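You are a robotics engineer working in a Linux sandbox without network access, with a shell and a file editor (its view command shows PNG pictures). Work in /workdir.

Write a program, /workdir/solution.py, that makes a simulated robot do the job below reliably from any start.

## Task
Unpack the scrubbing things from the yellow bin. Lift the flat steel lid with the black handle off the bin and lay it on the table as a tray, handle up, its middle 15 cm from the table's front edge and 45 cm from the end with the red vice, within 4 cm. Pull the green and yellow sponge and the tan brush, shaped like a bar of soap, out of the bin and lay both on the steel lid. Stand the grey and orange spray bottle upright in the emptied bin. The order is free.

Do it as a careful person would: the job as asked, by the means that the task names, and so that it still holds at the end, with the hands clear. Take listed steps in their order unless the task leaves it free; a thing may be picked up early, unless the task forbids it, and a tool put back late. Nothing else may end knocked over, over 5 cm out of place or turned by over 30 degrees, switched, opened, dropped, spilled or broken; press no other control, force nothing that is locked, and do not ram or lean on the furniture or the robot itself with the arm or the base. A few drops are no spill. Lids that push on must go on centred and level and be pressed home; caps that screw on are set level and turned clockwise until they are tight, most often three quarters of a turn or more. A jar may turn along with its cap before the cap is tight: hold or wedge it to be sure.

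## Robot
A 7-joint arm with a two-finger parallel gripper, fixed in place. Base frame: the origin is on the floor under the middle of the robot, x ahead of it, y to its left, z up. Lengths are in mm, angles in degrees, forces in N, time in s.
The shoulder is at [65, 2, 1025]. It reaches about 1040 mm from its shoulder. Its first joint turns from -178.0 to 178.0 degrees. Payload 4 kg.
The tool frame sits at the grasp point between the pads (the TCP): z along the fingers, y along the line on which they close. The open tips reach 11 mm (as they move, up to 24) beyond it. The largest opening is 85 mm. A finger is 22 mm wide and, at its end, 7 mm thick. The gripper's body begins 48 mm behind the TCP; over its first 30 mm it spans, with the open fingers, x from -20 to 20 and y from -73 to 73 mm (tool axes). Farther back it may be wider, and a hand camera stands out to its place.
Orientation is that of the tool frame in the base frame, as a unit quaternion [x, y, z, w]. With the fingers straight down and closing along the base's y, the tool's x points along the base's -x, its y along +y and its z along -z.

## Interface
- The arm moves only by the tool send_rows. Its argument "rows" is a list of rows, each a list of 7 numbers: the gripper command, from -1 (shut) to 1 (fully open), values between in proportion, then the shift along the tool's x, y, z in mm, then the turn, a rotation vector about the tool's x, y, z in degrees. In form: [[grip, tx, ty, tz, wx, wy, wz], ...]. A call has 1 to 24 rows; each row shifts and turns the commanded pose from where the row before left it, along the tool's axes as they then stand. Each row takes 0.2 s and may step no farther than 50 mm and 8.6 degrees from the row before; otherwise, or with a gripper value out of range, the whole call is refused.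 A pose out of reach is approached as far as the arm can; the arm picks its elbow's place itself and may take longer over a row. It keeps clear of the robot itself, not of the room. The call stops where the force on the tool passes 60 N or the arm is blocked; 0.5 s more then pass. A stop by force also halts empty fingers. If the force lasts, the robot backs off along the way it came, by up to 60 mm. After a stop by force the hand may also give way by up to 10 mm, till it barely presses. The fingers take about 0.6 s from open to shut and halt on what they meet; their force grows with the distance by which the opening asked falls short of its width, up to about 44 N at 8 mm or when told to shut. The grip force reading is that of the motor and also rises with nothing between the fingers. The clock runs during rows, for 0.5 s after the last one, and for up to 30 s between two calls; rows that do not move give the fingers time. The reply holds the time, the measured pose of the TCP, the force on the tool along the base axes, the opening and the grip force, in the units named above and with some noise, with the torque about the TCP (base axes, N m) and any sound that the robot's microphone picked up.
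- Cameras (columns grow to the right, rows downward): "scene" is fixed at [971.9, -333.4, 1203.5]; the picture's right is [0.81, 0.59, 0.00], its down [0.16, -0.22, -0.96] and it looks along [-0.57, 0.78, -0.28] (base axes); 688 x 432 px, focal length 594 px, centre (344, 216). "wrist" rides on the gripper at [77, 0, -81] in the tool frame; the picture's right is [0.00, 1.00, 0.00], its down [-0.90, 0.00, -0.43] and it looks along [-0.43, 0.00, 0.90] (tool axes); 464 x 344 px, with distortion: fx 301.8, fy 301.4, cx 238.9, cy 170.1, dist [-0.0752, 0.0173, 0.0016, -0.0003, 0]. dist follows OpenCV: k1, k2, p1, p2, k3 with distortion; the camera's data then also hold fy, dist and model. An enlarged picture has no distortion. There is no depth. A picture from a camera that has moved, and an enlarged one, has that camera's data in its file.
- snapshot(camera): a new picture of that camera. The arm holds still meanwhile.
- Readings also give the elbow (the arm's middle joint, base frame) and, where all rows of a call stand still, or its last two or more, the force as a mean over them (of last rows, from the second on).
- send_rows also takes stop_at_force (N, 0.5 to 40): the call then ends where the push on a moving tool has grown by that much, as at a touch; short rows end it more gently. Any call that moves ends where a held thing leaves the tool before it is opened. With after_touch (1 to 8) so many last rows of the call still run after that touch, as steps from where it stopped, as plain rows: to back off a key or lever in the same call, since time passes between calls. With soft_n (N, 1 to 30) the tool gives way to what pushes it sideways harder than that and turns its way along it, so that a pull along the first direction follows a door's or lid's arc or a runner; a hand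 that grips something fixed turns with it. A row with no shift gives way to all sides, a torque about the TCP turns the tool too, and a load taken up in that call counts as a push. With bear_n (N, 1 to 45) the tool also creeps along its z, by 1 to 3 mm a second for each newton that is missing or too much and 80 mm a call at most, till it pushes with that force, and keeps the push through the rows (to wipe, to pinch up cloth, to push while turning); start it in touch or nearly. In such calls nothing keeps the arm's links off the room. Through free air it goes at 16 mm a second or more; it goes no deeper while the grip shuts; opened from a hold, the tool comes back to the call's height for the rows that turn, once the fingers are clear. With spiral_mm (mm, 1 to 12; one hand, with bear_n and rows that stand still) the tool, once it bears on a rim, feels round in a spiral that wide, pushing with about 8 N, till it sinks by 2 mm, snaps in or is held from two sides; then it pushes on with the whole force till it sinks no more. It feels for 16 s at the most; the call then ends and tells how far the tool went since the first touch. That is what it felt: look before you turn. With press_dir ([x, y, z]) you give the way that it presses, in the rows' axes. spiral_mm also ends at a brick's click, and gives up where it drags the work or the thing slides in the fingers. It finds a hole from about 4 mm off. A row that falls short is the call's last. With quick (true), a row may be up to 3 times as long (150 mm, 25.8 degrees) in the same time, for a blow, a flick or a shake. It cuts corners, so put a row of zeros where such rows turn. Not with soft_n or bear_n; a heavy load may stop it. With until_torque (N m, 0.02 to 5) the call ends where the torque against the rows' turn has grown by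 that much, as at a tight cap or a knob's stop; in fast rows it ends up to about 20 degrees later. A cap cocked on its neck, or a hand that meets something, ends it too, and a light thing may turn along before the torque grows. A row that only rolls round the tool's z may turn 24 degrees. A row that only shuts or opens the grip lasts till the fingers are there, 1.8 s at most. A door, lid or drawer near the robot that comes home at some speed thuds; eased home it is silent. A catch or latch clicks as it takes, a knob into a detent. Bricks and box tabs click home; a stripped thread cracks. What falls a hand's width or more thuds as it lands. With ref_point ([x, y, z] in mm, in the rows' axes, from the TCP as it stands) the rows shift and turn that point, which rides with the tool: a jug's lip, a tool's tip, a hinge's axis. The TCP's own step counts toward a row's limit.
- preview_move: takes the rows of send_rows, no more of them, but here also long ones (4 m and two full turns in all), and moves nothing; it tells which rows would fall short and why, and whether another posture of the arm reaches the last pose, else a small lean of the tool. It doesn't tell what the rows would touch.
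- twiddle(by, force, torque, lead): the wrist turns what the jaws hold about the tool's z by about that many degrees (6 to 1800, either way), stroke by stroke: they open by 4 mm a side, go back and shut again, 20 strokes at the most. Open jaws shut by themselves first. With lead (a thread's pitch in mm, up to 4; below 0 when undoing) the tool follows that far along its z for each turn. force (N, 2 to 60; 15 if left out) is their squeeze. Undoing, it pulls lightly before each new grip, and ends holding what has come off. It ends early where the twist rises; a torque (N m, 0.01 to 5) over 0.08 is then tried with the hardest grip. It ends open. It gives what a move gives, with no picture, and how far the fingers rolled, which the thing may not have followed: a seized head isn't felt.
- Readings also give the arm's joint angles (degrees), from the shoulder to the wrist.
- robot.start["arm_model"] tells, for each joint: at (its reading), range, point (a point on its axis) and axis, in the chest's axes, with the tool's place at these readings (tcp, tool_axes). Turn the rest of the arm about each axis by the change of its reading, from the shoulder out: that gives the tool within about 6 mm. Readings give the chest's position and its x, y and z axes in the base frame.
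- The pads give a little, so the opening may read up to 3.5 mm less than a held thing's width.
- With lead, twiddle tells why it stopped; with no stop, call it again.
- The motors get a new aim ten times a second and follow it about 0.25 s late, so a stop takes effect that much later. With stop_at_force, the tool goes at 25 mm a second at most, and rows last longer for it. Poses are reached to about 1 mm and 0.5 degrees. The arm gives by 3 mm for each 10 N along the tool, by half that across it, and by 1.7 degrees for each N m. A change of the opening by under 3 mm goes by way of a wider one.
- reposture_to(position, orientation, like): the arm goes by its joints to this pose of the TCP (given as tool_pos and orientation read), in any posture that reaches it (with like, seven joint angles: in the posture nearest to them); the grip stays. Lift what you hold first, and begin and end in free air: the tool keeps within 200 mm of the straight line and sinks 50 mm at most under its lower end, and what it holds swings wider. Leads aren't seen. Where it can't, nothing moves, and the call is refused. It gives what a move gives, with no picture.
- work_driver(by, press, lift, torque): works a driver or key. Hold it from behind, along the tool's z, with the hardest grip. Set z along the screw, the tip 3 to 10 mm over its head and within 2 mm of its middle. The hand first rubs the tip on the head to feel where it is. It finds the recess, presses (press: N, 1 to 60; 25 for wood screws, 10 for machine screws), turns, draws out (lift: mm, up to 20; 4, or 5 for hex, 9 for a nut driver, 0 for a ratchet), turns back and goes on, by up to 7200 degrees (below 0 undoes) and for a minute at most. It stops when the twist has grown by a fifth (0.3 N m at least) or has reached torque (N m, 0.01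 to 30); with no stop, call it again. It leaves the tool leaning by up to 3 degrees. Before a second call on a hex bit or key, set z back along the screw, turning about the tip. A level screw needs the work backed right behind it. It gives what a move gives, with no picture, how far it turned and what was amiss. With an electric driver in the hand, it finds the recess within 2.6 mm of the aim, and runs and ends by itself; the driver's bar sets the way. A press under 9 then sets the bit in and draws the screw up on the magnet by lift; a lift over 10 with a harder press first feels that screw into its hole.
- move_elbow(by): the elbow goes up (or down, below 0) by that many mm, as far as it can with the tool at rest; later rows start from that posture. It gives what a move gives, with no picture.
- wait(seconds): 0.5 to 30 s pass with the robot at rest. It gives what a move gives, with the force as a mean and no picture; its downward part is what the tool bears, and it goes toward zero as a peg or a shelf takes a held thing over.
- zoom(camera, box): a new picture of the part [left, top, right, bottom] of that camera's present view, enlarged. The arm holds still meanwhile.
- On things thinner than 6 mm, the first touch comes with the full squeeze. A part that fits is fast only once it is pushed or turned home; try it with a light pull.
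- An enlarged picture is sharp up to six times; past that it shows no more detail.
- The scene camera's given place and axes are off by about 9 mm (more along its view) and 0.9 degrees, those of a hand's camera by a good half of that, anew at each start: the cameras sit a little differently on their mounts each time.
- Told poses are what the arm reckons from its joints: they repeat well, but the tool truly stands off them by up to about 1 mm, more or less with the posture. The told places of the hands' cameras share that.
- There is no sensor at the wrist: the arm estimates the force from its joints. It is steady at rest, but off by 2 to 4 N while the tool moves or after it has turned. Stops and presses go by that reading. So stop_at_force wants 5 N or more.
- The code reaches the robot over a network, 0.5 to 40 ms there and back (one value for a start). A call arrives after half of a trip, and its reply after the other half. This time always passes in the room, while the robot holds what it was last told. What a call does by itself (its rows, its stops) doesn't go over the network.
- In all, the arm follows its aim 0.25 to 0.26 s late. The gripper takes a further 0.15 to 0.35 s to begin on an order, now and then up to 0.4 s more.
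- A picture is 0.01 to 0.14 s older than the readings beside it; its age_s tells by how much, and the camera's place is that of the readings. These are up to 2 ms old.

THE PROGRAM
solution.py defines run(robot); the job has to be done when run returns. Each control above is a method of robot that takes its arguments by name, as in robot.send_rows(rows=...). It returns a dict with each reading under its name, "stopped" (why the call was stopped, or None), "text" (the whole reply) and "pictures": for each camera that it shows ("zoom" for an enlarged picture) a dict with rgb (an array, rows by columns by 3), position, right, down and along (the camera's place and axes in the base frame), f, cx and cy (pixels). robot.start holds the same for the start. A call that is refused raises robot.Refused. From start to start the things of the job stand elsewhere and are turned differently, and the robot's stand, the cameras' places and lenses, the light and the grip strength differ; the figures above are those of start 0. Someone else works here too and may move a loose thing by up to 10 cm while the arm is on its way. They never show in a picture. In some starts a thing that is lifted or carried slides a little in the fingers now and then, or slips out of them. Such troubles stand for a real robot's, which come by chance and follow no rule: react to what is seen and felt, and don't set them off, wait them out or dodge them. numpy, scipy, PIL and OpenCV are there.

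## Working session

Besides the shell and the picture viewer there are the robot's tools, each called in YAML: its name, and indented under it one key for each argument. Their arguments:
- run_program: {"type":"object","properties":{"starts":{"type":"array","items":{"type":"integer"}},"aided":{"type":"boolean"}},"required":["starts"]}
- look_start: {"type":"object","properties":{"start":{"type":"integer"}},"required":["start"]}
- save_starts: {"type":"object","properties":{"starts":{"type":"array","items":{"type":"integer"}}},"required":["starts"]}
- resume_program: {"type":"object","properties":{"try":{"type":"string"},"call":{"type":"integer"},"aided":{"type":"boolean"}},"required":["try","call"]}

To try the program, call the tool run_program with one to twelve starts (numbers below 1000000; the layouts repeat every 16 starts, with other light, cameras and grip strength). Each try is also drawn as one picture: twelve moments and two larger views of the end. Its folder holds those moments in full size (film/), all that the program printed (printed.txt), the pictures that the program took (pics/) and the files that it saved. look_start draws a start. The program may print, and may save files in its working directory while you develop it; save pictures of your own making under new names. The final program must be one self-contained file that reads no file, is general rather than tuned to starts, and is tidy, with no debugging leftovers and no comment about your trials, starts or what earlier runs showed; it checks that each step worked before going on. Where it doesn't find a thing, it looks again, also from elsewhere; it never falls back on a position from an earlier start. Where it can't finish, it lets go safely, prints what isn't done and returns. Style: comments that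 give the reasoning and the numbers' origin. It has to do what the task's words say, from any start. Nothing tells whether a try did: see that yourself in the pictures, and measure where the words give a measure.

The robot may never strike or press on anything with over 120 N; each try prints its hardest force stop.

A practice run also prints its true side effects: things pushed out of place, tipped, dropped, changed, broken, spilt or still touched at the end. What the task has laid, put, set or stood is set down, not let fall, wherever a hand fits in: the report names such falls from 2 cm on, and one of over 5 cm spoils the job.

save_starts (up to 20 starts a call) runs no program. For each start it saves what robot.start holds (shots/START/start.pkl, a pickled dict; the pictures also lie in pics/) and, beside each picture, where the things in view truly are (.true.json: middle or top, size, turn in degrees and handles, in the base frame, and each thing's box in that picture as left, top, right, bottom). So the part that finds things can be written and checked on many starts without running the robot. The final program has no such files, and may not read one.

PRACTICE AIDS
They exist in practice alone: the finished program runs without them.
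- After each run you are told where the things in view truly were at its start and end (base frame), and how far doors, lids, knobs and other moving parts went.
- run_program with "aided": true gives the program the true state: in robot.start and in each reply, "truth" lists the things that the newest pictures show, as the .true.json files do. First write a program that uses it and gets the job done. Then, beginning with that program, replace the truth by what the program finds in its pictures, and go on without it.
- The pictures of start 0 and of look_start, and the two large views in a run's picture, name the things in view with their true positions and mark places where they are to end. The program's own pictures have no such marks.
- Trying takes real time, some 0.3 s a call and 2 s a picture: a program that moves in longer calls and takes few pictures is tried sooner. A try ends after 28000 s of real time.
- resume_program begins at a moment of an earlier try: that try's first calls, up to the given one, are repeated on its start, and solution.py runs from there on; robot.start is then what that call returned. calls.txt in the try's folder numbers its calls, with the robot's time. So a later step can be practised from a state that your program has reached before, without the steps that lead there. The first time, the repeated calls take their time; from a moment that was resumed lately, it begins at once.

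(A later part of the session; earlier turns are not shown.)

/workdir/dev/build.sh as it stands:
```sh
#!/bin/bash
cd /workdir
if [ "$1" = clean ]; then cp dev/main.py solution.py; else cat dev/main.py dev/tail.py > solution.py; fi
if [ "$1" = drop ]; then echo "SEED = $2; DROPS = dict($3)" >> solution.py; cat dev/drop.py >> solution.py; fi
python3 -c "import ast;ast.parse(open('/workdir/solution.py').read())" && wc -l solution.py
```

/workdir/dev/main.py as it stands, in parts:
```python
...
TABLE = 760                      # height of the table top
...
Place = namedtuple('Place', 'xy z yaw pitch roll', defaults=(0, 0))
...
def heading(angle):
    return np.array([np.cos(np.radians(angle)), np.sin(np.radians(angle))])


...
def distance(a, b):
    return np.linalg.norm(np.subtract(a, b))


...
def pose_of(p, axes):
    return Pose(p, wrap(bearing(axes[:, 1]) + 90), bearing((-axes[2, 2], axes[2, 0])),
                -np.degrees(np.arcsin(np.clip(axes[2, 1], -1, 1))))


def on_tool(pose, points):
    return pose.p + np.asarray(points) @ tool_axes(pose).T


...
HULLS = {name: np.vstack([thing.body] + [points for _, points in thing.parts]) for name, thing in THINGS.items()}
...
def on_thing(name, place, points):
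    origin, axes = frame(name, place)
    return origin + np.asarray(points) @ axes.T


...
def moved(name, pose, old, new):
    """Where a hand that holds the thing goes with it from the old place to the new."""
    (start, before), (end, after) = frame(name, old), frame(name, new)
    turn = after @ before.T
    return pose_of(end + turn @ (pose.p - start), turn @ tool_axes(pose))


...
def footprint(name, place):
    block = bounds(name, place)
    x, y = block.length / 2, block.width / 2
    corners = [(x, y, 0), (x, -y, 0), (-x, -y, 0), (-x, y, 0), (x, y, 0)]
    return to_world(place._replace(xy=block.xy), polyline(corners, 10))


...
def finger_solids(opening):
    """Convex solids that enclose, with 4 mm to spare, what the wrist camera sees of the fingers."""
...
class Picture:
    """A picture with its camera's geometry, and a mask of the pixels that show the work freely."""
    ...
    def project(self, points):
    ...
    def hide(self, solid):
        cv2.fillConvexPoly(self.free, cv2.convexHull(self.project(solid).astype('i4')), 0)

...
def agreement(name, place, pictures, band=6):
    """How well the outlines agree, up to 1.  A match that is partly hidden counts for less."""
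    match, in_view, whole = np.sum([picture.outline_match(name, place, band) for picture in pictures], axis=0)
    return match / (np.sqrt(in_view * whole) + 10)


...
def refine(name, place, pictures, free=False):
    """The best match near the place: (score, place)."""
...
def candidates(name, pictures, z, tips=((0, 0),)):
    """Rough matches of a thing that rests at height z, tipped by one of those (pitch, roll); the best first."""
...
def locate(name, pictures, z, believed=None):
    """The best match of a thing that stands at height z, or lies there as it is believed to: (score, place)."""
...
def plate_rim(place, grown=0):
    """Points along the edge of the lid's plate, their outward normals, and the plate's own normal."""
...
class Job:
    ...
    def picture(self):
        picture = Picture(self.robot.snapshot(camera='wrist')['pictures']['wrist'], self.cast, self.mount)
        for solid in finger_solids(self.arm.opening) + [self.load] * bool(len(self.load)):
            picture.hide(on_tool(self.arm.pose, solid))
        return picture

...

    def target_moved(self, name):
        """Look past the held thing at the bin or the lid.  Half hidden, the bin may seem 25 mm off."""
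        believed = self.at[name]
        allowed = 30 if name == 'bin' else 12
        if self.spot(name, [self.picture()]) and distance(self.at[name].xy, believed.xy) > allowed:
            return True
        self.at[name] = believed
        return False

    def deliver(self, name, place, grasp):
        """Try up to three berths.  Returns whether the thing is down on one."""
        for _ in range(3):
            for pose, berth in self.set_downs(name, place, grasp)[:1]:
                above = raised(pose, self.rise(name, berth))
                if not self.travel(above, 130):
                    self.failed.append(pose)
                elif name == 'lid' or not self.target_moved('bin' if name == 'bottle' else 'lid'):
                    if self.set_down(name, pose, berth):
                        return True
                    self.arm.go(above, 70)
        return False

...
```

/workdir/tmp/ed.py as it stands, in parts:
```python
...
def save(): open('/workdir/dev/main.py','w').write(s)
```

```bash
cd /workdir/runs/026_start1004; ls pics/*.png | sed 's/pics\///' | tr '\n' ' '; python3 - <<'EOF'
from PIL import Image, ImageDraw
import glob
fs=['094','104','105','107','109','110','114','118','127','131','140','142']
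W=Image.new('RGB',(464*4,344*3))
for i,f in enumerate(fs):
    im=Image.open(glob.glob(f'pics/{f}_wrist.png')[0]).convert('RGB'); ImageDraw.Draw(im).text((5,5),f,fill=(255,0,0)); W.paste(im,(464*(i%4),344*(i//4)))
W.save('/workdir/tmp/a.png')
EOF
```

```text
000_scene.png 000_wrist.png 004_wrist.png 006_wrist.png 009_wrist.png 011_wrist.png 012_wrist.png 015_wrist.png 018_wrist.png 022_wrist.png 024_wrist.png 027_wrist.png 030_wrist.png 032_wrist.png 035_wrist.png 039_wrist.png 042_wrist.png 047_wrist.png 049_wrist.png 068_wrist.png 071_wrist.png 073_wrist.png 075_wrist.png 080_wrist.png 084_wrist.png 094_wrist.png 104_wrist.png 105_wrist.png 107_wrist.png 109_wrist.png 110_wrist.png 114_wrist.png 118_wrist.png 127_wrist.png 131_wrist.png 140_wrist.png 142_wrist.png 143_wrist.png 146_wrist.png 150_wrist.png 153_wrist.png 160_wrist.png 170_wrist.png 171_wrist.png 172_wrist.png 174_wrist.png 176_wrist.png 178_wrist.png 182_wrist.png 185_wrist.png 187_wrist.png 196_wrist.png 206_wrist.png 207_wrist.png 208_wrist.png 210_wrist.png 212_wrist.png 215_wrist.png 219_wrist.png 
```

View /workdir/tmp/a.png

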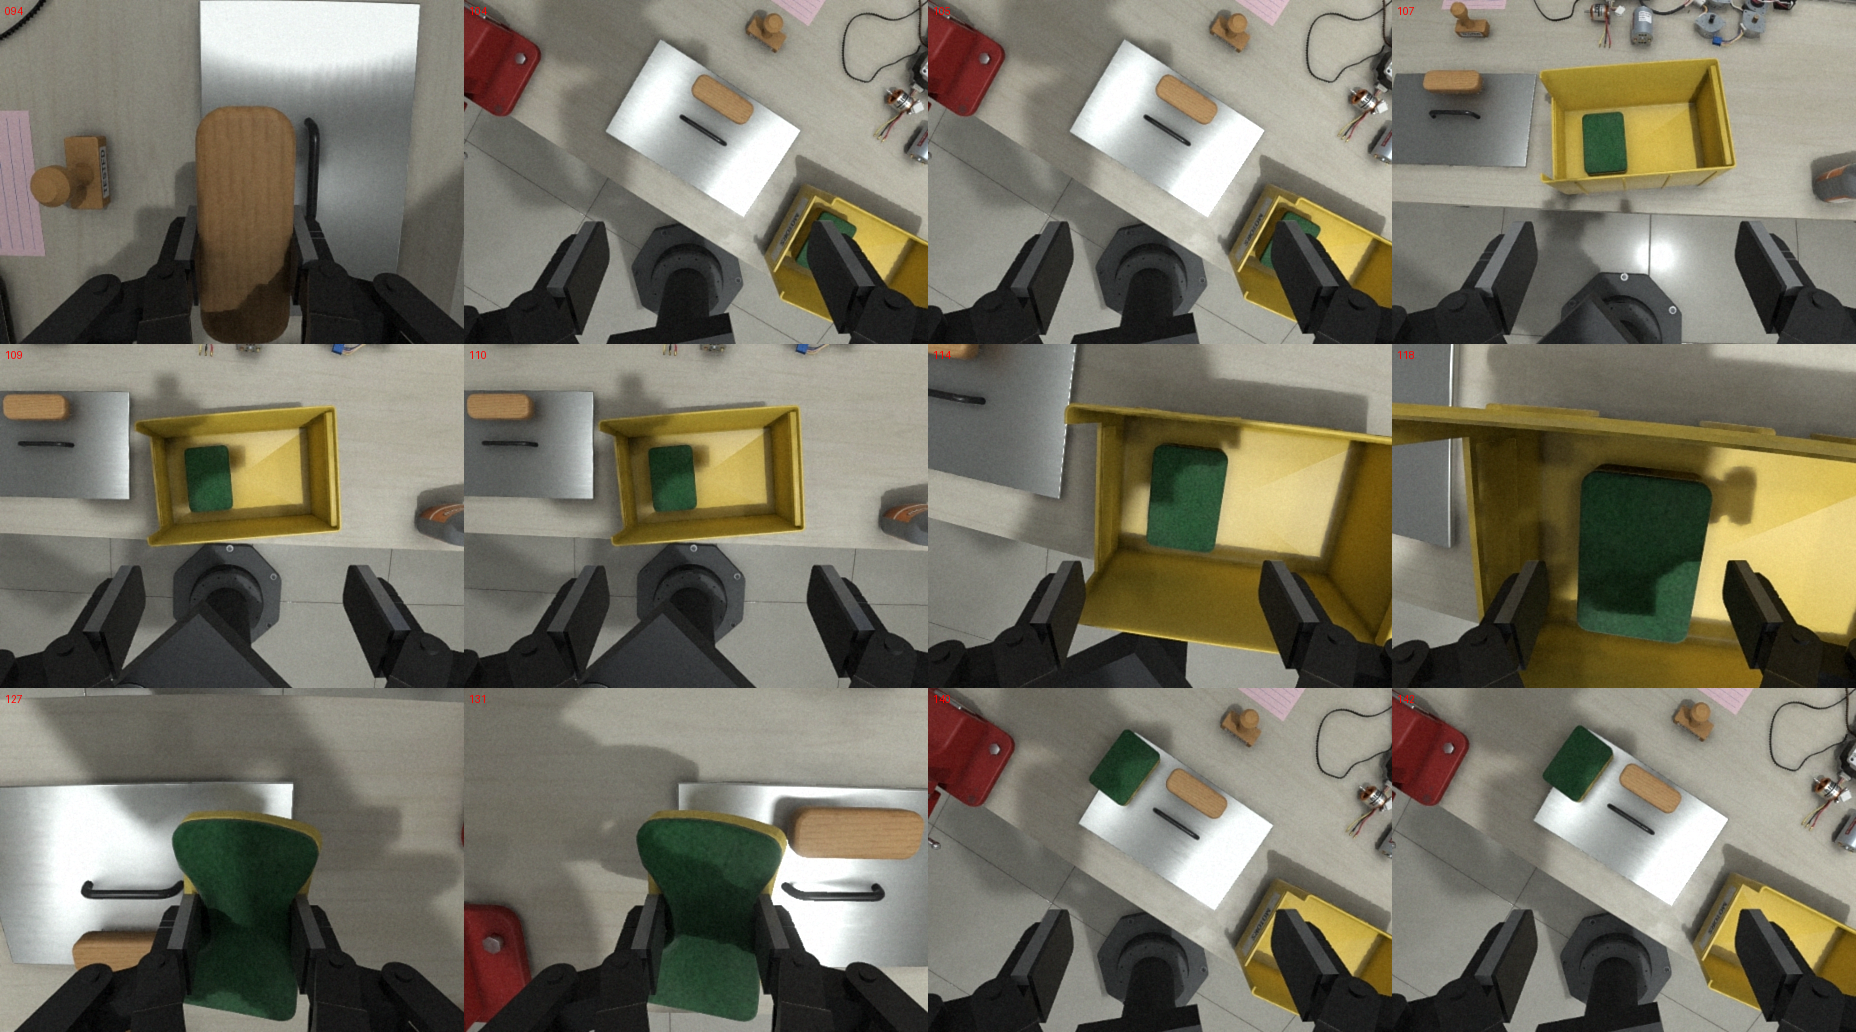

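```bash
cd /workdir; cat dev/tail.py | head -90; cat runs/026_start1004/pics/127_wrist.json; cat dev/ev.sh
```

```text
# ======================= development logging (not part of the final program)
import pickle, sys, time, traceback
_run = run
TN = {'lid': 'bath lid', 'brush': 'parts brush', 'bottle': 'degreaser spray', 'bin': 'parts bin', 'sponge': 'sponge'}
class Spy:
    def __init__(s, robot):
        s.r = robot; s.start = robot.start; s.Refused = robot.Refused; s.truth = {}; s.exams = []; s.log = []; s.n = 0; s.last = robot.start; s.note(robot.start)
    def note(s, r):
        for t in r.get('truth') or []:
            old = s.truth.get(t['name']); s.truth[t['name']] = t
            if old and t['name'] in TN.values() and (np.abs(np.subtract(old['centre'], t['centre'])).max() > 1 or old.get('tilt') != t.get('tilt')):
                print('      truth', t['name'], old['centre'], '->', t['centre'], t.get('yaw'), t.get('tilt'), 'rel', np.round(np.subtract(t['centre'], s.last['tool_pos'])))
    def who(s): return '/'.join(f.name for f in traceback.extract_stack()[:-2] if f.name not in ('_run_module_as_main', '_run_code', 'survey', 'in_place', 'close_look', 'transfer', 'run', '<module>', 'work', 'send', 'move', 'go', 'inner', 'picture', 'searches', 'one_round', '<genexpr>', 'get_to', 'views', '<lambda>'))[-60:]
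    def send_rows(s, **k):
        r = s.last = s.r.send_rows(**k); s.n += 1
        print('  #%d t=%.1f' % (s.n, r['time_s']), s.who(), r['tool_pos'], 'F', r['contact_force'], 'w', r['gripper_width'], r['finger_force'], np.round(r['joint angles']).astype(int), 'E%d' % r['elbow'][2], r['stopped'] or '', r.get('sound') or r.get('sounds') or '')
        s.note(r); return r
    def move_elbow(s, **k):
        r = s.last = s.r.move_elbow(**k); s.n += 1
        print('  #%d ELBOW' % s.n, r['tool_pos'], np.round(r['joint angles']).astype(int), r['stopped'] or ''); s.note(r); return r
    def reposture_to(s, **k):
        try: r = s.last = s.r.reposture_to(**k)
        except s.Refused as e: print('  REFUSED', e); raise
        s.n += 1; print('  #%d REPOSTURE t=%.1f' % (s.n, r['time_s']), r['tool_pos'], np.round(r['joint angles']).astype(int), 'E%d' % r['elbow'][2], r['stopped'] or ''); s.note(r); return r
    def snapshot(s, **k):
        r = s.r.snapshot(**k); s.n += 1; s.note(r)
        print('  #%d pic %d' % (s.n, len(s.log)), s.who())
        s.log.append(dict(name=str(len(s.log)), who=s.who(), pic=r['pictures'][k['camera']], last={a: v for a, v in s.last.items() if a not in ('pictures', 'truth')}, truth=dict(s.truth)))
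        return r
def fp(p): return p and '(%.0f %.0f z%.0f y%.0f p%.0f r%.0f)' % (*p.xy, *p[1:])
def _trace(name, show):
    f = globals()[name]
    def inner(*a, **k):
        r = f(*a, **k); show(a, k, r); return r
    globals()[name] = inner
def run(robot):
    real = sys.stdout; sys.stdout = open('out.txt', 'w', buffering=1); np.set_printoptions(precision=1, suppress=True, linewidth=200)
    spy = Spy(robot); jobs = []
    def loc(a, k, r):
        t = spy.truth.get(TN[a[0]])
        print('    locate', a[0], a[2], '%.2f' % r[0], r[1] and fp(r[1]), 'true', t and (t['centre'], t.get('yaw')))
    _trace('locate', loc)
    _trace('settle', lambda a, k, r: a[3:] == ((4, 2, 1),) and print('    still %.2f' % r[0], to_local(a[1], np.r_[r[1].xy, a[1].z]), round(float(r[1].yaw - a[1].yaw), 1)))
    _trace('fit_plate', lambda a, k, r: len(a[2]) > 7 and print('    calibrate %.2f' % r[0], r[1], np.array2string(r[2], precision=2)))
    _trace('refine', lambda a, k, r: (k or a[3:] == (True,)) and print('    free', a[0], '%.2f' % r[0], fp(r[1])))
    _ex = Job.examine
    def examine(self, name, rough):
        n = len(spy.log); r = _ex(self, name, rough); t = spy.truth.get(TN[name]); spy.exams.append((name, rough, n, len(spy.log), dict(self.at)))
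        print('EXAM', name, fp(rough), r and fp(self.at[name]), 'true', t and (*map(int, t['centre']), t.get('yaw'), t.get('tilt')))
        return r
    Job.examine = examine
    _move = Arm.move
    def move(self, goal, *a, **k):
        r = _move(self, goal, *a, **k); q = self.pose
        if not r and (distance(goal.p, q.p) > 5 or abs(wrap(np.subtract(goal[1:], q[1:]))).max() > 2.5): print('  SHORT', goal.p, np.array(goal[1:]), q.p, np.array(q[1:]), np.round(self.state['joint angles']), self.state['text'].split('elbow')[-1][22:260].replace('\n', ' '))
        return r
    Arm.move = move
    _te = table_edge
    _trace('table_edge', lambda a, k, r: len(a[4]) < 40 and print('    end edge', r))
    _trace('front_edge', lambda a, k, r: print('    front edge', r))
    init = Job.__init__
    def inner(self, r): init(self, r); jobs.append(self)
    Job.__init__ = inner
    try: _run(spy)
    except Exception: traceback.print_exc(file=sys.stdout)
    finally:
        j = jobs[0]; T = spy.truth
        g = np.array(T['vice jaw']['centre'][:2]) + (361, -148) if 'vice jaw' in T else np.array(T['table front strip']['top'][:2]) + (-290, 318) if 'table front strip' in T else None
        print('GOAL', j.goal and j.goal.xy, 'true', g)
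        pickle.dump(dict(exams=[(n, tuple(r), a, b, {k: tuple(v) for k, v in at.items()}) for n, r, a, b, at in spy.exams], log=spy.log, cast=j.cast, mount=j.mount, scene=robot.start['pictures']['scene']), open('log.pkl', 'wb'))
        sys.stdout = real
        print(''.join(l[:110].rstrip() + '\n' for l in open('out.txt') if not l.startswith(('  ', 'EXAM', 'DROP')))[-200:])
{"position": [55.9, 578.9, 990.9], "right": [-0.7127, 0.7015, 0.0005], "down": [0.6669, 0.6773, 0.3106], "along": [0.2176, 0.2217, -0.9505], "f": 301.8, "cx": 238.9, "cy": 170.1, "fy": 301.4, "dist": [-0.0752, 0.0173, 0.0016, -0.0003, 0], "model": "radial", "age_s": 0.023}#!/bin/bash
for r in /workdir/runs/$1*; do echo == $(basename $r) $(grep -c SHORT $r/out.txt) short, $(grep -c drag_clear/open_to $r/out.txt) drag-opens; grep -E '^(DROP|EXAM|Looking|Stopped|Trace|HARN|Not in|Done|[A-Za-z]*Error)|REFUSED' $r/out.txt | awk '/^EXAM/{sub(/^EXAM/,"EXAM" n++)} {print}' | sed 's/ Pose.*//; s/Looking again: /  > /; s/^EXAM\([0-9]*\) \([a-z]*\) ([^)]*)/  E\1 \2/; s/Done.*/Done/' | grep -v 'left the fingers' | cut -c1-130 | uniq | head -${2:-40}; done
```

```bash
cd /workdir; python3 - <<'EOF'
import glob,re,numpy as np
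rows=[]
for f in sorted(glob.glob('runs/02[0345]*/out.txt')):
    L=open(f).read().split('\n')
    for i,l in enumerate(L):
        if 'target_moved' in l and 'pic' in l:
            best=None
            for m in L[i+1:i+6]:
                g=re.match(r'\s+locate (\w+) (\d+) ([\d.]+) \((\S+) (\S+) z(\S+) y(\S+).* true \(\[(\S+), (\S+),',m)
                if not g:
                    if m.startswith('  #'): break
                    continue
                e=np.hypot(float(g[4])-float(g[8]),float(g[5])-float(g[9]))
                if best is None or float(g[3])>best[1]: best=(g[1],float(g[3]),round(e,1),g[2])
            rows.append((f.split('/')[1],best))
for n in ('lid','bin'):
    r=[b for _,b in rows if b and b[0]==n]
    print(n,len(r),sorted((b[2],b[1]) for b in r))
EOF
```

```text
lid 40 [(np.float64(1.0), 0.38), (np.float64(1.0), 0.39), (np.float64(1.0), 0.41), (np.float64(1.0), 0.46), (np.float64(1.0), 0.47), (np.float64(1.0), 0.47), (np.float64(1.0), 0.5), (np.float64(1.0), 0.51), (np.float64(1.0), 0.53), (np.float64(1.0), 0.54), (np.float64(1.0), 0.54), (np.float64(1.0), 0.56), (np.float64(1.0), 0.57), (np.float64(1.0), 0.59), (np.float64(1.0), 0.64), (np.float64(1.0), 0.65), (np.float64(1.0), 0.76), (np.float64(1.4), 0.44), (np.float64(1.4), 0.47), (np.float64(1.4), 0.53), (np.float64(1.4), 0.6), (np.float64(1.4), 0.6), (np.float64(2.0), 0.35), (np.float64(2.0), 0.46), (np.float64(2.0), 0.46), (np.float64(2.0), 0.46), (np.float64(2.2), 0.29), (np.float64(2.2), 0.4), (np.float64(2.2), 0.45), (np.float64(2.2), 0.46), (np.float64(2.2), 0.54), (np.float64(2.2), 0.54), (np.float64(2.8), 0.51), (np.float64(3.0), 0.38), (np.float64(3.2), 0.41), (np.float64(3.2), 0.51), (np.float64(3.2), 0.55), (np.float64(3.6), 0.47), (np.float64(7.2), 0.51), (np.float64(17.7),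 0.47)]
bin 20 [(np.float64(1.0), 0.46), (np.float64(1.0), 0.49), (np.float64(1.0), 0.73), (np.float64(1.4), 0.56), (np.float64(1.4), 0.63), (np.float64(1.4), 0.66), (np.float64(2.0), 0.78), (np.float64(2.2), 0.7), (np.float64(2.2), 0.7), (np.float64(2.2), 0.73), (np.float64(3.0), 0.68), (np.float64(3.6), 0.63), (np.float64(3.6), 0.66), (np.float64(3.6), 0.69), (np.float64(11.3), 0.59), (np.float64(13.6), 0.65), (np.float64(14.9), 0.74), (np.float64(15.6), 0.64), (np.float64(18.4), 0.74), (np.float64(23.0), 0.59)]
```

```bash
cd /workdir; dev/build.sh
```

```text
1532 solution.py
```

run_program:
  starts: [1004]
  aided: true

```text
start 1004: the program ran to its end; ended at 358 s after 152 calls; force stops 0; side effects: none; picture: runs/027_start1004/film.png
truly, at the start (base frame, mm): bath lid middle [387.0, 334.0, 901.0], turned 142.0 degrees; sponge middle [340.0, 371.0, 780.0]; parts brush middle [419.0, 309.0, 781.0], turned 142.0 degrees; degreaser spray middle [580.0, 64.0, 872.0], turned 147.0 degrees; parts bin middle [375.0, 343.0, 822.0], turned -128.0 degrees
truly, at the end (base frame, mm): bath lid middle [190.0, 586.0, 776.0], turned 135.0 degrees; table front strip top [481.0, 269.0, 760.0], turned -45.0 degrees; sponge middle [107.0, 634.0, 782.0]; parts brush middle [227.0, 623.0, 783.0], turned 135.0 degrees; degreaser spray middle [383.0, 342.0, 876.0], turned 141.0 degrees; degreaser spray trigger middle [407.0, 323.0, 944.0], turned to -0.0 degrees (shut 0.0, open 20.0); parts bin middle [375.0, 343.0, 822.0], turned -128.0 degrees
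truly, parts that move: degreaser spray trigger turns from 0 (shut) to 20 (open) degrees: -0 at the start, -0 to -0 on the way, -0 at the end; hollow-ended pulley turns from 0 (shut) to 360 (open) degrees: 0 at the start, 0 to 0 on the way, 0 at the end; pinion turns from 0 (shut) to 360 (open) degrees: -0 at the start, -0 to -0 on the way, -0 at the end; brass gear turns from 0 (shut) to 360 (open) degrees: 0 at the start, 0 to 0 on the way, 0 at the end; motor bell turns from 0 (shut) to 360 (open) degrees: 0.1 at the start, 0.1 to 0.1 on the way, 0.1 at the end; large flanged pulley turns from 0 (shut) to 360 (open) degrees: 0 at the start, 0 to 0 on the way, 0 at the end; vice jaw slides from 0 (shut) to 80 (open) mm: 0 at the start, 0 to 0 on the way, 0 at the end; parts scale tare button slides from 0 (shut) to 2 (open) mm: -0 at the start, -0 to -0 on the way, -0 at the end
Done: the lid is on the table with the brush and the sponge on it, and the bottle stands in the bin.
GOAL [188.6 584.9] true [191. 587.]
```

```bash
cd /workdir; cat > tmp/t40.py <<'EOF'
import sys, json, pickle, numpy as np, cv2
sys.path.insert(0,'dev')
from main import *
from PIL import Image
L=pickle.load(open('runs/027_start1004/log.pkl','rb'))
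def load(n):
    d=json.load(open(f'runs/026_start1004/pics/{n}_wrist.json')); d['rgb']=np.array(Image.open(f'runs/026_start1004/pics/{n}_wrist.png').convert('RGB'))
    p=Picture(d,L['cast'],L['mount'])
    # tool pose from the camera
    cam=np.array([[0,1,0],[-0.9,0,-0.43],[-0.43,0,0.9]]).T; cam/=np.linalg.norm(cam,axis=0)
    ax=p.told[1]@cam.T; pose=pose_of(p.told[0]-ax@np.array([77,0,-81]),ax)
    return p,pose
believed=Place(np.array([188.,585]),760,136.)
ims=[]
for n in ('127','131'):
    p,pose=load(n); print(pose)
    for s in finger_solids(42): p.hide(on_tool(pose,s))
    sp=Place(pose.p[:2],pose.p[2]-30,pose.yaw)
    p.hide(on_thing('sponge',sp,HULLS['sponge']))
    im=p.raw.copy(); im[p.free==0]//=2
    for z in (760,885):
        picks=[pl for _,pl in candidates('lid',[p],z)[:4]]+[believed._replace(z=z)]
        for pl in picks:
            s,q=refine('lid',pl,[p]); print(n,z,np.round(pl.xy),round(pl.yaw),'->','%.2f'%s,np.round(q.xy),round(q.yaw), 'handle %.2f'%agreement('lid',q,[p]))
            if z==760:
                for u in p.project(plate_rim(q)[0]): cv2.circle(im,tuple(int(v) for v in u),1,(255,0,0) if pl is not picks[-1] else (0,0,255),-1)
    ims.append(im)
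Image.fromarray(np.hstack(ims)).resize((1856,688)).save('tmp/a.png')
EOF
python3 tmp/t40.py
```

```text
Pose(p=array([102.07371247, 625.86887172, 900.61335175]), yaw=np.float64(-134.54624571155432), lean=np.float64(7.4413169097957), roll=np.float64(-0.02864789095020337))
127 760 [185. 587.] 134 -> 0.54 [189. 585.] 136 handle 0.42
127 760 [ 95. 550.] 135 -> 0.31 [ 94. 555.] 138 handle 0.16
127 760 [138. 566.] 65 -> 0.14 [137. 566.] 65 handle 0.07
127 760 [111. 588.] 75 -> 0.14 [110. 587.] 75 handle 0.04
127 760 [188. 585.] 136 -> 0.56 [189. 585.] 136 handle 0.42
127 885 [107. 596.] 165 -> 0.04 [107. 595.] 163 handle 0.12
127 885 [166. 583.] 130 -> 0.31 [168. 594.] 136 handle -0.01
127 885 [129. 553.] 131 -> 0.04 [129. 554.] 137 handle -0.01
127 885 [121. 600.] 75 -> 0.09 [117. 601.] 80 handle 0.02
127 885 [188. 585.] 136 -> 0.28 [180. 583.] 136 handle 0.00
Pose(p=array([133.03296782, 682.80766873, 900.86746596]), yaw=np.float64(46.63287455303262), lean=np.float64(7.9123748081410055), roll=np.float64(0.13751000284121573))
131 760 [188. 588.] 134 -> 0.39 [189. 584.] 136 handle 0.45
131 760 [177. 642.] 41 -> 0.24 [173. 642.] 38 handle 0.20
131 760 [-13. 748.] 105 -> 0.06 [-15. 747.] 108 handle 0.18
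131 760 [190. 709.] 135 -> 0.28 [193. 709.] 134 handle -0.06
131 760 [188. 585.] 136 -> 0.39 [189. 584.] 136 handle 0.45
131 885 [193. 667.] 134 -> 0.04 [191. 669.] 136 handle 0.10
131 885 [174. 654.] 112 -> 0.12 [177. 650.] 107 handle 0.00
131 885 [184. 646.] 130 -> 0.05 [182. 649.] 128 handle 0.11
131 885 [ 95. 740.] 124 -> 0.24 [ 90. 725.] 130 handle -0.09
131 885 [188. 585.] 136 -> 0.20 [194. 591.] 136 handle 0.00
```

View /workdir/tmp/a.png

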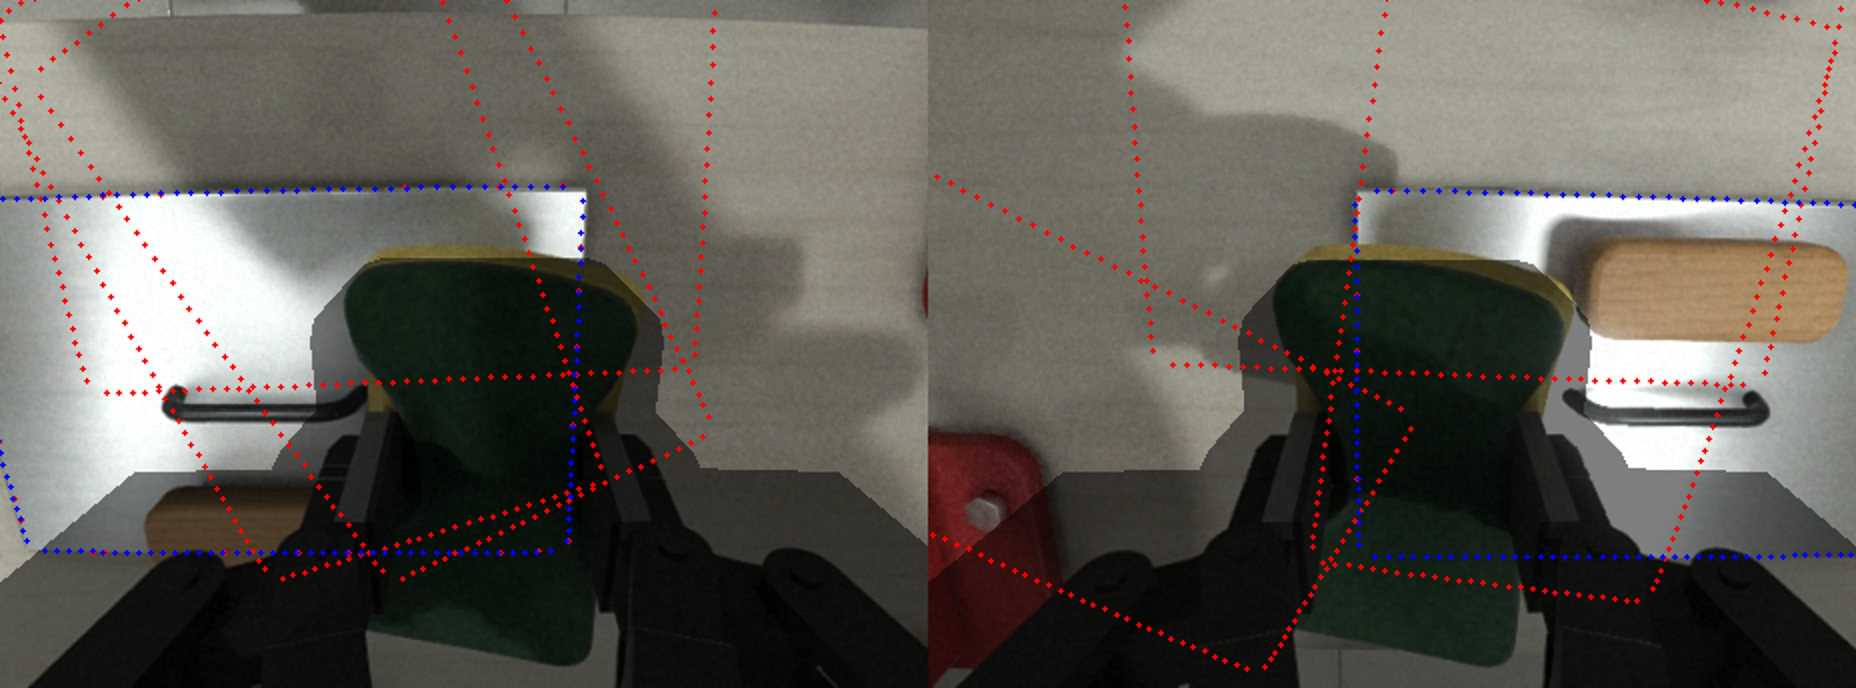

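```bash
cd /workdir; cat > tmp/t41.py <<'EOF'
import sys, glob, pickle, numpy as np, cv2
sys.path.insert(0,'dev')
from main import *
TN = {'lid': 'bath lid', 'brush': 'parts brush', 'bottle': 'degreaser spray', 'bin': 'parts bin', 'sponge': 'sponge'}
rng=np.random.default_rng(0)
out=[]
for f in sorted(glob.glob('runs/02[03457]*/log.pkl')):
    L=pickle.load(open(f,'rb'))
    for e in L['log']:
        if 'target_moved' not in e['who']: continue
        st=e['last']; pose=pose_of(np.array(st['tool_pos']),Rotation.from_quat(st['orientation']).as_matrix())
        w=st['gripper_width']; T=e['truth']
        held='bottle' if pose.p[2]>1050 else 'sponge' if w>37.5 else 'brush'
        name='bin' if held=='bottle' else 'lid'
        p=Picture(e['pic'],L['cast'],L['mount'])
        for s in finger_solids(w): p.hide(on_tool(pose,s))
        t=T[TN[held]]; c=np.array(t['centre'],float)
        if held=='bottle': pl=Place(pose.p[:2],pose.p[2]-209,t['yaw']+180)
        else: pl=Place(c[:2],c[2]-17,pose.yaw)
        p.hide(on_thing(held,pl,np.vstack([footprint(held,Place(np.zeros(2),0,0)),HULLS[held]])))
        t=T[TN[name]]; true=Place(np.array(t['centre'][:2],float),TABLE,t['yaw']+(90 if name=='bin' else 0))
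        if name=='bin':
            true=max((true,true._replace(yaw=true.yaw+180)),key=lambda q:agreement(name,q,[p]))
        row=[f.split('/')[1],held]
        s,q=locate(name,[p],TABLE,true)
        row.append('same: s%.2f d%.0f gain%.2f (true agr %.2f)'%(s,distance(q.xy,true.xy),agreement(name,q,[p])-agreement(name,true,[p]),agreement(name,true,[p])))
        for d in (20,50):
            b=true._replace(xy=true.xy+d*heading(rng.uniform(0,360)))
            s,q=locate(name,[p],TABLE,b)
            row.append('off%d: s%.2f d%.0f gain%.2f'%(d,s,distance(q.xy,true.xy),agreement(name,q,[p])-agreement(name,b,[p])))
        print(*row,sep=' | ',flush=True)
EOF
python3 tmp/t41.py | sort -t'|' -k2,2
```

```text
020_start104 | bottle | same: s0.47 d2 gain0.02 (true agr 0.44) | off20: s0.47 d2 gain0.49 | off50: s0.47 d1 gain0.19
020_start107 | bottle | same: s0.59 d23 gain0.11 (true agr 0.49) | off20: s0.59 d23 gain0.53 | off50: s0.59 d23 gain0.60
020_start110 | bottle | same: s0.73 d1 gain0.09 (true agr 0.64) | off20: s0.73 d1 gain0.73 | off50: s0.73 d1 gain0.74
023_start10 | bottle | same: s0.70 d3 gain0.14 (true agr 0.56) | off20: s0.70 d3 gain0.66 | off50: s0.70 d3 gain0.73
023_start200 | bottle | same: s0.49 d1 gain0.02 (true agr 0.47) | off20: s0.49 d1 gain0.41 | off50: s0.49 d1 gain0.44
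023_start201 | bottle | same: s0.63 d3 gain0.05 (true agr 0.59) | off20: s0.63 d3 gain0.65 | off50: s0.64 d3 gain0.65
023_start203 | bottle | same: s0.65 d14 gain0.09 (true agr 0.56) | off20: s0.65 d14 gain0.66 | off50: s0.65 d14 gain0.66
023_start204 | bottle | same: s0.63 d15 gain0.10 (true agr 0.53) | off20: s0.63 d15 gain0.58 | off50: s0.63 d15 gain0.60
023_start205 | bottle | same: s0.68 d4 gain0.17 (true agr 0.51) | off20: s0.68 d4 gain0.43 | off50: s0.68 d4 gain0.68
023_start206 | bottle | same: s0.70 d3 gain0.14 (true agr 0.55) | off20: s0.70 d2 gain0.51 | off50: s0.70 d2 gain0.87
025_start202 | bottle | same: s0.66 d3 gain0.09 (true agr 0.57) | off20: s0.66 d3 gain0.64 | off50: s0.66 d3 gain0.67
025_start210 | bottle | same: s0.74 d18 gain0.12 (true agr 0.62) | off20: s0.74 d11 gain0.44 | off50: s0.74 d18 gain0.74
025_start211 | bottle | same: s0.67 d3 gain0.24 (true agr 0.43) | off20: s0.67 d3 gain0.38 | off50: s0.68 d3 gain0.68
025_start212 | bottle | same: s0.62 d1 gain0.03 (true agr 0.59) | off20: s0.62 d1 gain0.61 | off50: s0.43 d43 gain0.43
025_start214 | bottle | same: s0.67 d1 gain0.08 (true agr 0.58) | off20: s0.67 d1 gain0.49 | off50: s0.67 d1 gain0.67
025_start215 | bottle | same: s0.78 d2 gain0.10 (true agr 0.68) | off20: s0.78 d2 gain0.77 | off50: s0.78 d2 gain0.90
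025_start220 | bottle | same: s0.59 d12 gain0.08 (true agr 0.51) | off20: s0.59 d12 gain0.61 | off50: s0.59 d12 gain0.62
025_start221 | bottle | same: s0.73 d2 gain0.10 (true agr 0.62) | off20: s0.73 d2 gain0.73 | off50: s0.73 d2 gain0.74
025_start223 | bottle | same: s0.56 d1 gain0.05 (true agr 0.51) | off20: s0.56 d1 gain0.54 | off50: s0.56 d1 gain0.54
025_start225 | bottle | same: s0.74 d15 gain0.11 (true agr 0.63) | off20: s0.74 d15 gain0.76 | off50: s0.74 d15 gain0.75
027_start1004 | bottle | same: s0.62 d11 gain0.10 (true agr 0.52) | off20: s0.62 d11 gain0.64 | off50: s0.62 d11 gain0.64
020_start104 | brush | same: s0.46 d1 gain-0.02 (true agr 0.37) | off20: s0.46 d1 gain0.35 | off50: s0.46 d1 gain0.35
020_start107 | brush | same: s0.44 d1 gain-0.28 (true agr 0.60) | off20: s0.44 d1 gain0.32 | off50: s0.44 d1 gain0.34
020_start110 | brush | same: s0.46 d1 gain-0.03 (true agr 0.35) | off20: s0.60 d19 gain0.12 | off50: s0.46 d1 gain0.32
023_start10 | brush | same: s0.54 d2 gain-0.07 (true agr 0.45) | off20: s0.54 d2 gain0.42 | off50: s0.54 d2 gain0.41
023_start200 | brush | same: s0.51 d1 gain-0.10 (true agr 0.47) | off20: s0.51 d1 gain0.36 | off50: s0.53 d50 gain0.07
023_start201 | brush | same: s0.55 d0 gain-0.05 (true agr 0.38) | off20: s0.54 d1 gain0.33 | off50: s0.54 d1 gain0.35
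023_start203 | brush | same: s0.51 d1 gain-0.06 (true agr 0.49) | off20: s0.50 d8 gain0.48 | off50: s0.54 d50 gain0.26
023_start204 | brush | same: s0.53 d2 gain0.00 (true agr 0.44) | off20: s0.53 d2 gain0.45 | off50: s0.53 d2 gain0.49
023_start205 | brush | same: s0.51 d2 gain-0.02 (true agr 0.36) | off20: s0.51 d2 gain0.35 | off50: s0.62 d36 gain0.29
023_start206 | brush | same: s0.51 d18 gain-0.21 (true agr 0.46) | off20: s0.51 d18 gain0.17 | off50: s0.51 d18 gain0.25
025_start202 | brush | same: s0.51 d3 gain-0.11 (true agr 0.39) | off20: s0.53 d20 gain0.16 | off50: s0.51 d3 gain0.27
025_start210 | brush | same: s0.54 d3 gain-0.13 (true agr 0.42) | off20: s0.54 d3 gain0.31 | off50: s0.54 d3 gain0.23
025_start211 | brush | same: s0.47 d2 gain-0.08 (true agr 0.35) | off20: s0.47 d2 gain0.47 | off50: s0.47 d2 gain0.27
025_start212 | brush | same: s0.56 d1 gain-0.05 (true agr 0.32) | off20: s0.61 d15 gain0.33 | off50: s0.53 d2 gain0.27
025_start214 | brush | same: s0.46 d2 gain0.15 (true agr 0.13) | off20: s0.47 d19 gain0.33 | off50: s0.46 d2 gain0.32
025_start215 | brush | same: s0.56 d4 gain0.13 (true agr 0.09) | off20: s0.56 d4 gain0.09 | off50: s0.56 d4 gain0.22
025_start220 | brush | same: s0.57 d0 gain0.03 (true agr 0.45) | off20: s0.55 d3 gain0.45 | off50: s0.55 d3 gain0.44
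025_start221 | brush | same: s0.53 d3 gain-0.11 (true agr 0.43) | off20: s0.53 d3 gain0.47 | off50: s0.53 d3 gain0.32
025_start223 | brush | same: s0.59 d0 gain0.04 (true agr 0.31) | off20: s0.57 d2 gain0.43 | off50: s0.57 d2 gain0.35
025_start225 | brush | same: s0.50 d1 gain0.06 (true agr 0.19) | off20: s0.49 d1 gain0.29 | off50: s0.49 d1 gain0.25
027_start1004 | brush | same: s0.59 d0 gain-0.04 (true agr 0.52) | off20: s0.57 d4 gain0.29 | off50: s0.57 d4 gain0.45
020_start104 | sponge | same: s0.64 d1 gain-0.07 (true agr 0.23) | off20: s0.64 d1 gain0.16 | off50: s0.64 d1 gain0.16
020_start107 | sponge | same: s0.36 d2 gain-0.12 (true agr 0.42) | off20: s0.35 d2 gain0.34 | off50: s0.35 d2 gain0.33
020_start110 | sponge | same: s0.38 d1 gain-0.04 (true agr 0.43) | off20: s0.38 d1 gain0.46 | off50: s0.38 d1 gain0.39
023_start10 | sponge | same: s0.45 d2 gain-0.02 (true agr 0.48) | off20: s0.45 d2 gain0.50 | off50: s0.45 d2 gain0.44
023_start200 | sponge | same: s0.46 d2 gain0.02 (true agr 0.42) | off20: s0.46 d2 gain0.53 | off50: s0.46 d2 gain0.46
023_start201 | sponge | same: s0.46 d1 gain-0.01 (true agr 0.43) | off20: s0.46 d1 gain0.49 | off50: s0.46 d1 gain0.42
023_start203 | sponge | same: s0.41 d1 gain-0.00 (true agr 0.41) | off20: s0.41 d1 gain0.47 | off50: s0.41 d1 gain0.40
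023_start204 | sponge | same: s0.51 d2 gain0.01 (true agr 0.31) | off20: s0.61 d23 gain0.01 | off50: s0.51 d2 gain0.33
023_start205 | sponge | same: s0.38 d1 gain-0.03 (true agr 0.45) | off20: s0.38 d1 gain0.64 | off50: s0.38 d1 gain0.38
023_start206 | sponge | same: s0.44 d2 gain-0.02 (true agr 0.44) | off20: s0.40 d2 gain0.56 | off50: s0.40 d2 gain0.42
025_start202 | sponge | same: s0.46 d2 gain-0.03 (true agr 0.48) | off20: s0.45 d2 gain0.57 | off50: s0.45 d2 gain0.47
025_start210 | sponge | same: s0.55 d1 gain0.00 (true agr 0.00) | off20: s0.33 d16 gain0.00 | off50: s0.34 d52 gain-0.07
025_start211 | sponge | same: s0.30 d221 gain-0.33 (true agr 0.18) | off20: s0.30 d221 gain-0.15 | off50: s0.35 d59 gain-0.08
025_start212 | sponge | same: s0.76 d1 gain0.00 (true agr 0.26) | off20: s0.76 d1 gain0.26 | off50: s0.76 d1 gain0.27
025_start214 | sponge | same: s0.49 d3 gain-0.08 (true agr 0.28) | off20: s0.49 d3 gain0.20 | off50: s0.49 d3 gain0.28
025_start215 | sponge | same: s0.39 d3 gain-0.19 (true agr 0.40) | off20: s0.40 d11 gain0.20 | off50: s0.41 d51 gain-0.08
025_start220 | sponge | same: s0.59 d1 gain0.02 (true agr 0.38) | off20: s0.57 d1 gain0.18 | off50: s0.57 d1 gain0.39
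025_start221 | sponge | same: s0.45 d2 gain0.15 (true agr 0.29) | off20: s0.45 d2 gain0.53 | off50: s0.45 d2 gain0.44
025_start223 | sponge | same: s0.40 d3 gain-0.02 (true agr 0.46) | off20: s0.40 d3 gain0.46 | off50: s0.40 d3 gain0.43
025_start225 | sponge | same: s0.59 d1 gain0.00 (true agr 0.00) | off20: s0.51 d46 gain-0.09 | off50: s0.51 d46 gain-0.20
027_start1004 | sponge | same: s0.57 d1 gain-0.05 (true agr 0.49) | off20: s0.57 d1 gain0.61 | off50: s0.57 d1 gain0.43
```

```bash
cd /workdir; python3 - <<'EOF'
s = open('dev/main.py').read()
a = s.index('    def target_moved(self, name):'); b = s.index('    def deliver(self')
s = s[:a] + '''    def target_moved(self, name):
        """Look past the held thing at the bin or the lid, and note its new place if it has been moved.

        Half hidden, it matches only half as well.  The bin may then seem 25 mm off, and the plate fits
        anywhere along its one visible edge, so the coloured outline has to agree clearly better too.
        """
        believed, pictures = self.at[name], [self.picture()]
        score, place = locate(name, pictures, TABLE, believed)
        if (score < 0.35 or distance(place.xy, believed.xy) < (30 if name == 'bin' else 12)
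                or agreement(name, place, pictures) < agreement(name, believed, pictures) + 0.2):
            return False
        self.at[name] = place
        return True

''' + s[b:]
open('dev/main.py','w').write(s)
EOF
cat dev/drop.py; dev/build.sh drop 7 "bottle=3"
```

```text
# ======================= development only: let things go on purpose, to practise picking them up
H = dict(budget=None, armed=set(), back=False, home=None)
_carry = Job.carry
def carry(self, name, place, grasp):
    if 'rng' not in H:
        H['rng'] = np.random.default_rng(SEED + int(self.robot.start['pictures']['scene']['rgb'].sum())); H['armed'] = set(DROPS)
    if name == 'bottle' and H['home'] is None: H['home'] = place
    if DROPS.get(name, 0) > 0 and name in H['armed'] and not H['back']:
        d = distance(place.xy, self.at['bin'].xy if name == 'bottle' else self.goal.xy)
        H['budget'] = H['rng'].uniform(*{'bottle': (60 + 0.2 * d, d + 170), 'lid': (50, d + 110)}.get(name, (50, d + 200))); H['name'] = name; H['job'] = self
    try: return _carry(self, name, place, grasp)
    finally: H['budget'] = None
Job.carry = carry
_hmove = Arm.move
def hmove(self, goal, speed=200, **k):
    if H['budget'] is not None:
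        d = distance(goal.p, self.pose.p)
        if d > H['budget']:
            _hmove(self, self.between(self.pose, goal, [H['budget'] / d])[0], speed, **k); H['budget'] = None
            name = H['name']; DROPS[name] -= 1; H['job'].tries[name] = 0; H['job'].failed = []
            if name == 'bottle': H['armed'].discard(name)
            print('DROP', name, self.pose.p - (0, 0, TABLE), 'bin-local', to_local(H['job'].at['bin'], self.pose.p)[:2])
            self.open_to(self.opening + 14); self.send([[self.grip, 0, 0, 0, 0, 0, 0]] * 5)
            self.open_to(0)
            raise Setback('let go on purpose')
        H['budget'] -= d
    return _hmove(self, goal, speed, **k)
Arm.move = hmove
_berths = Job.berths
def berths(self, name, place):
    if not H['back']: return _berths(self, name, place)
    return [(H['rng'].uniform(0, 20), H['home']._replace(yaw=yaw)) for yaw in range(0, 360, 30)]
Job.berths = berths
_round = Job.one_round
def one_round(self):
    if max(self.tries.values(), default=0) > 5: print('HARNESS gives up', self.tries); return False
    if _round(self): return True
    if self.undone or DROPS.get('bottle', 0) <= 0: return False
    print('HARNESS takes the bottle out again'); H['back'] = True; self.grip = GRIPS['bottle']
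    try: self.transfer('bottle')
    finally: H['back'] = False
    H['armed'].add('bottle'); self.tries['bottle'] = 0; self.failed = []
    return True
Job.one_round = one_round
1583 solution.py
```

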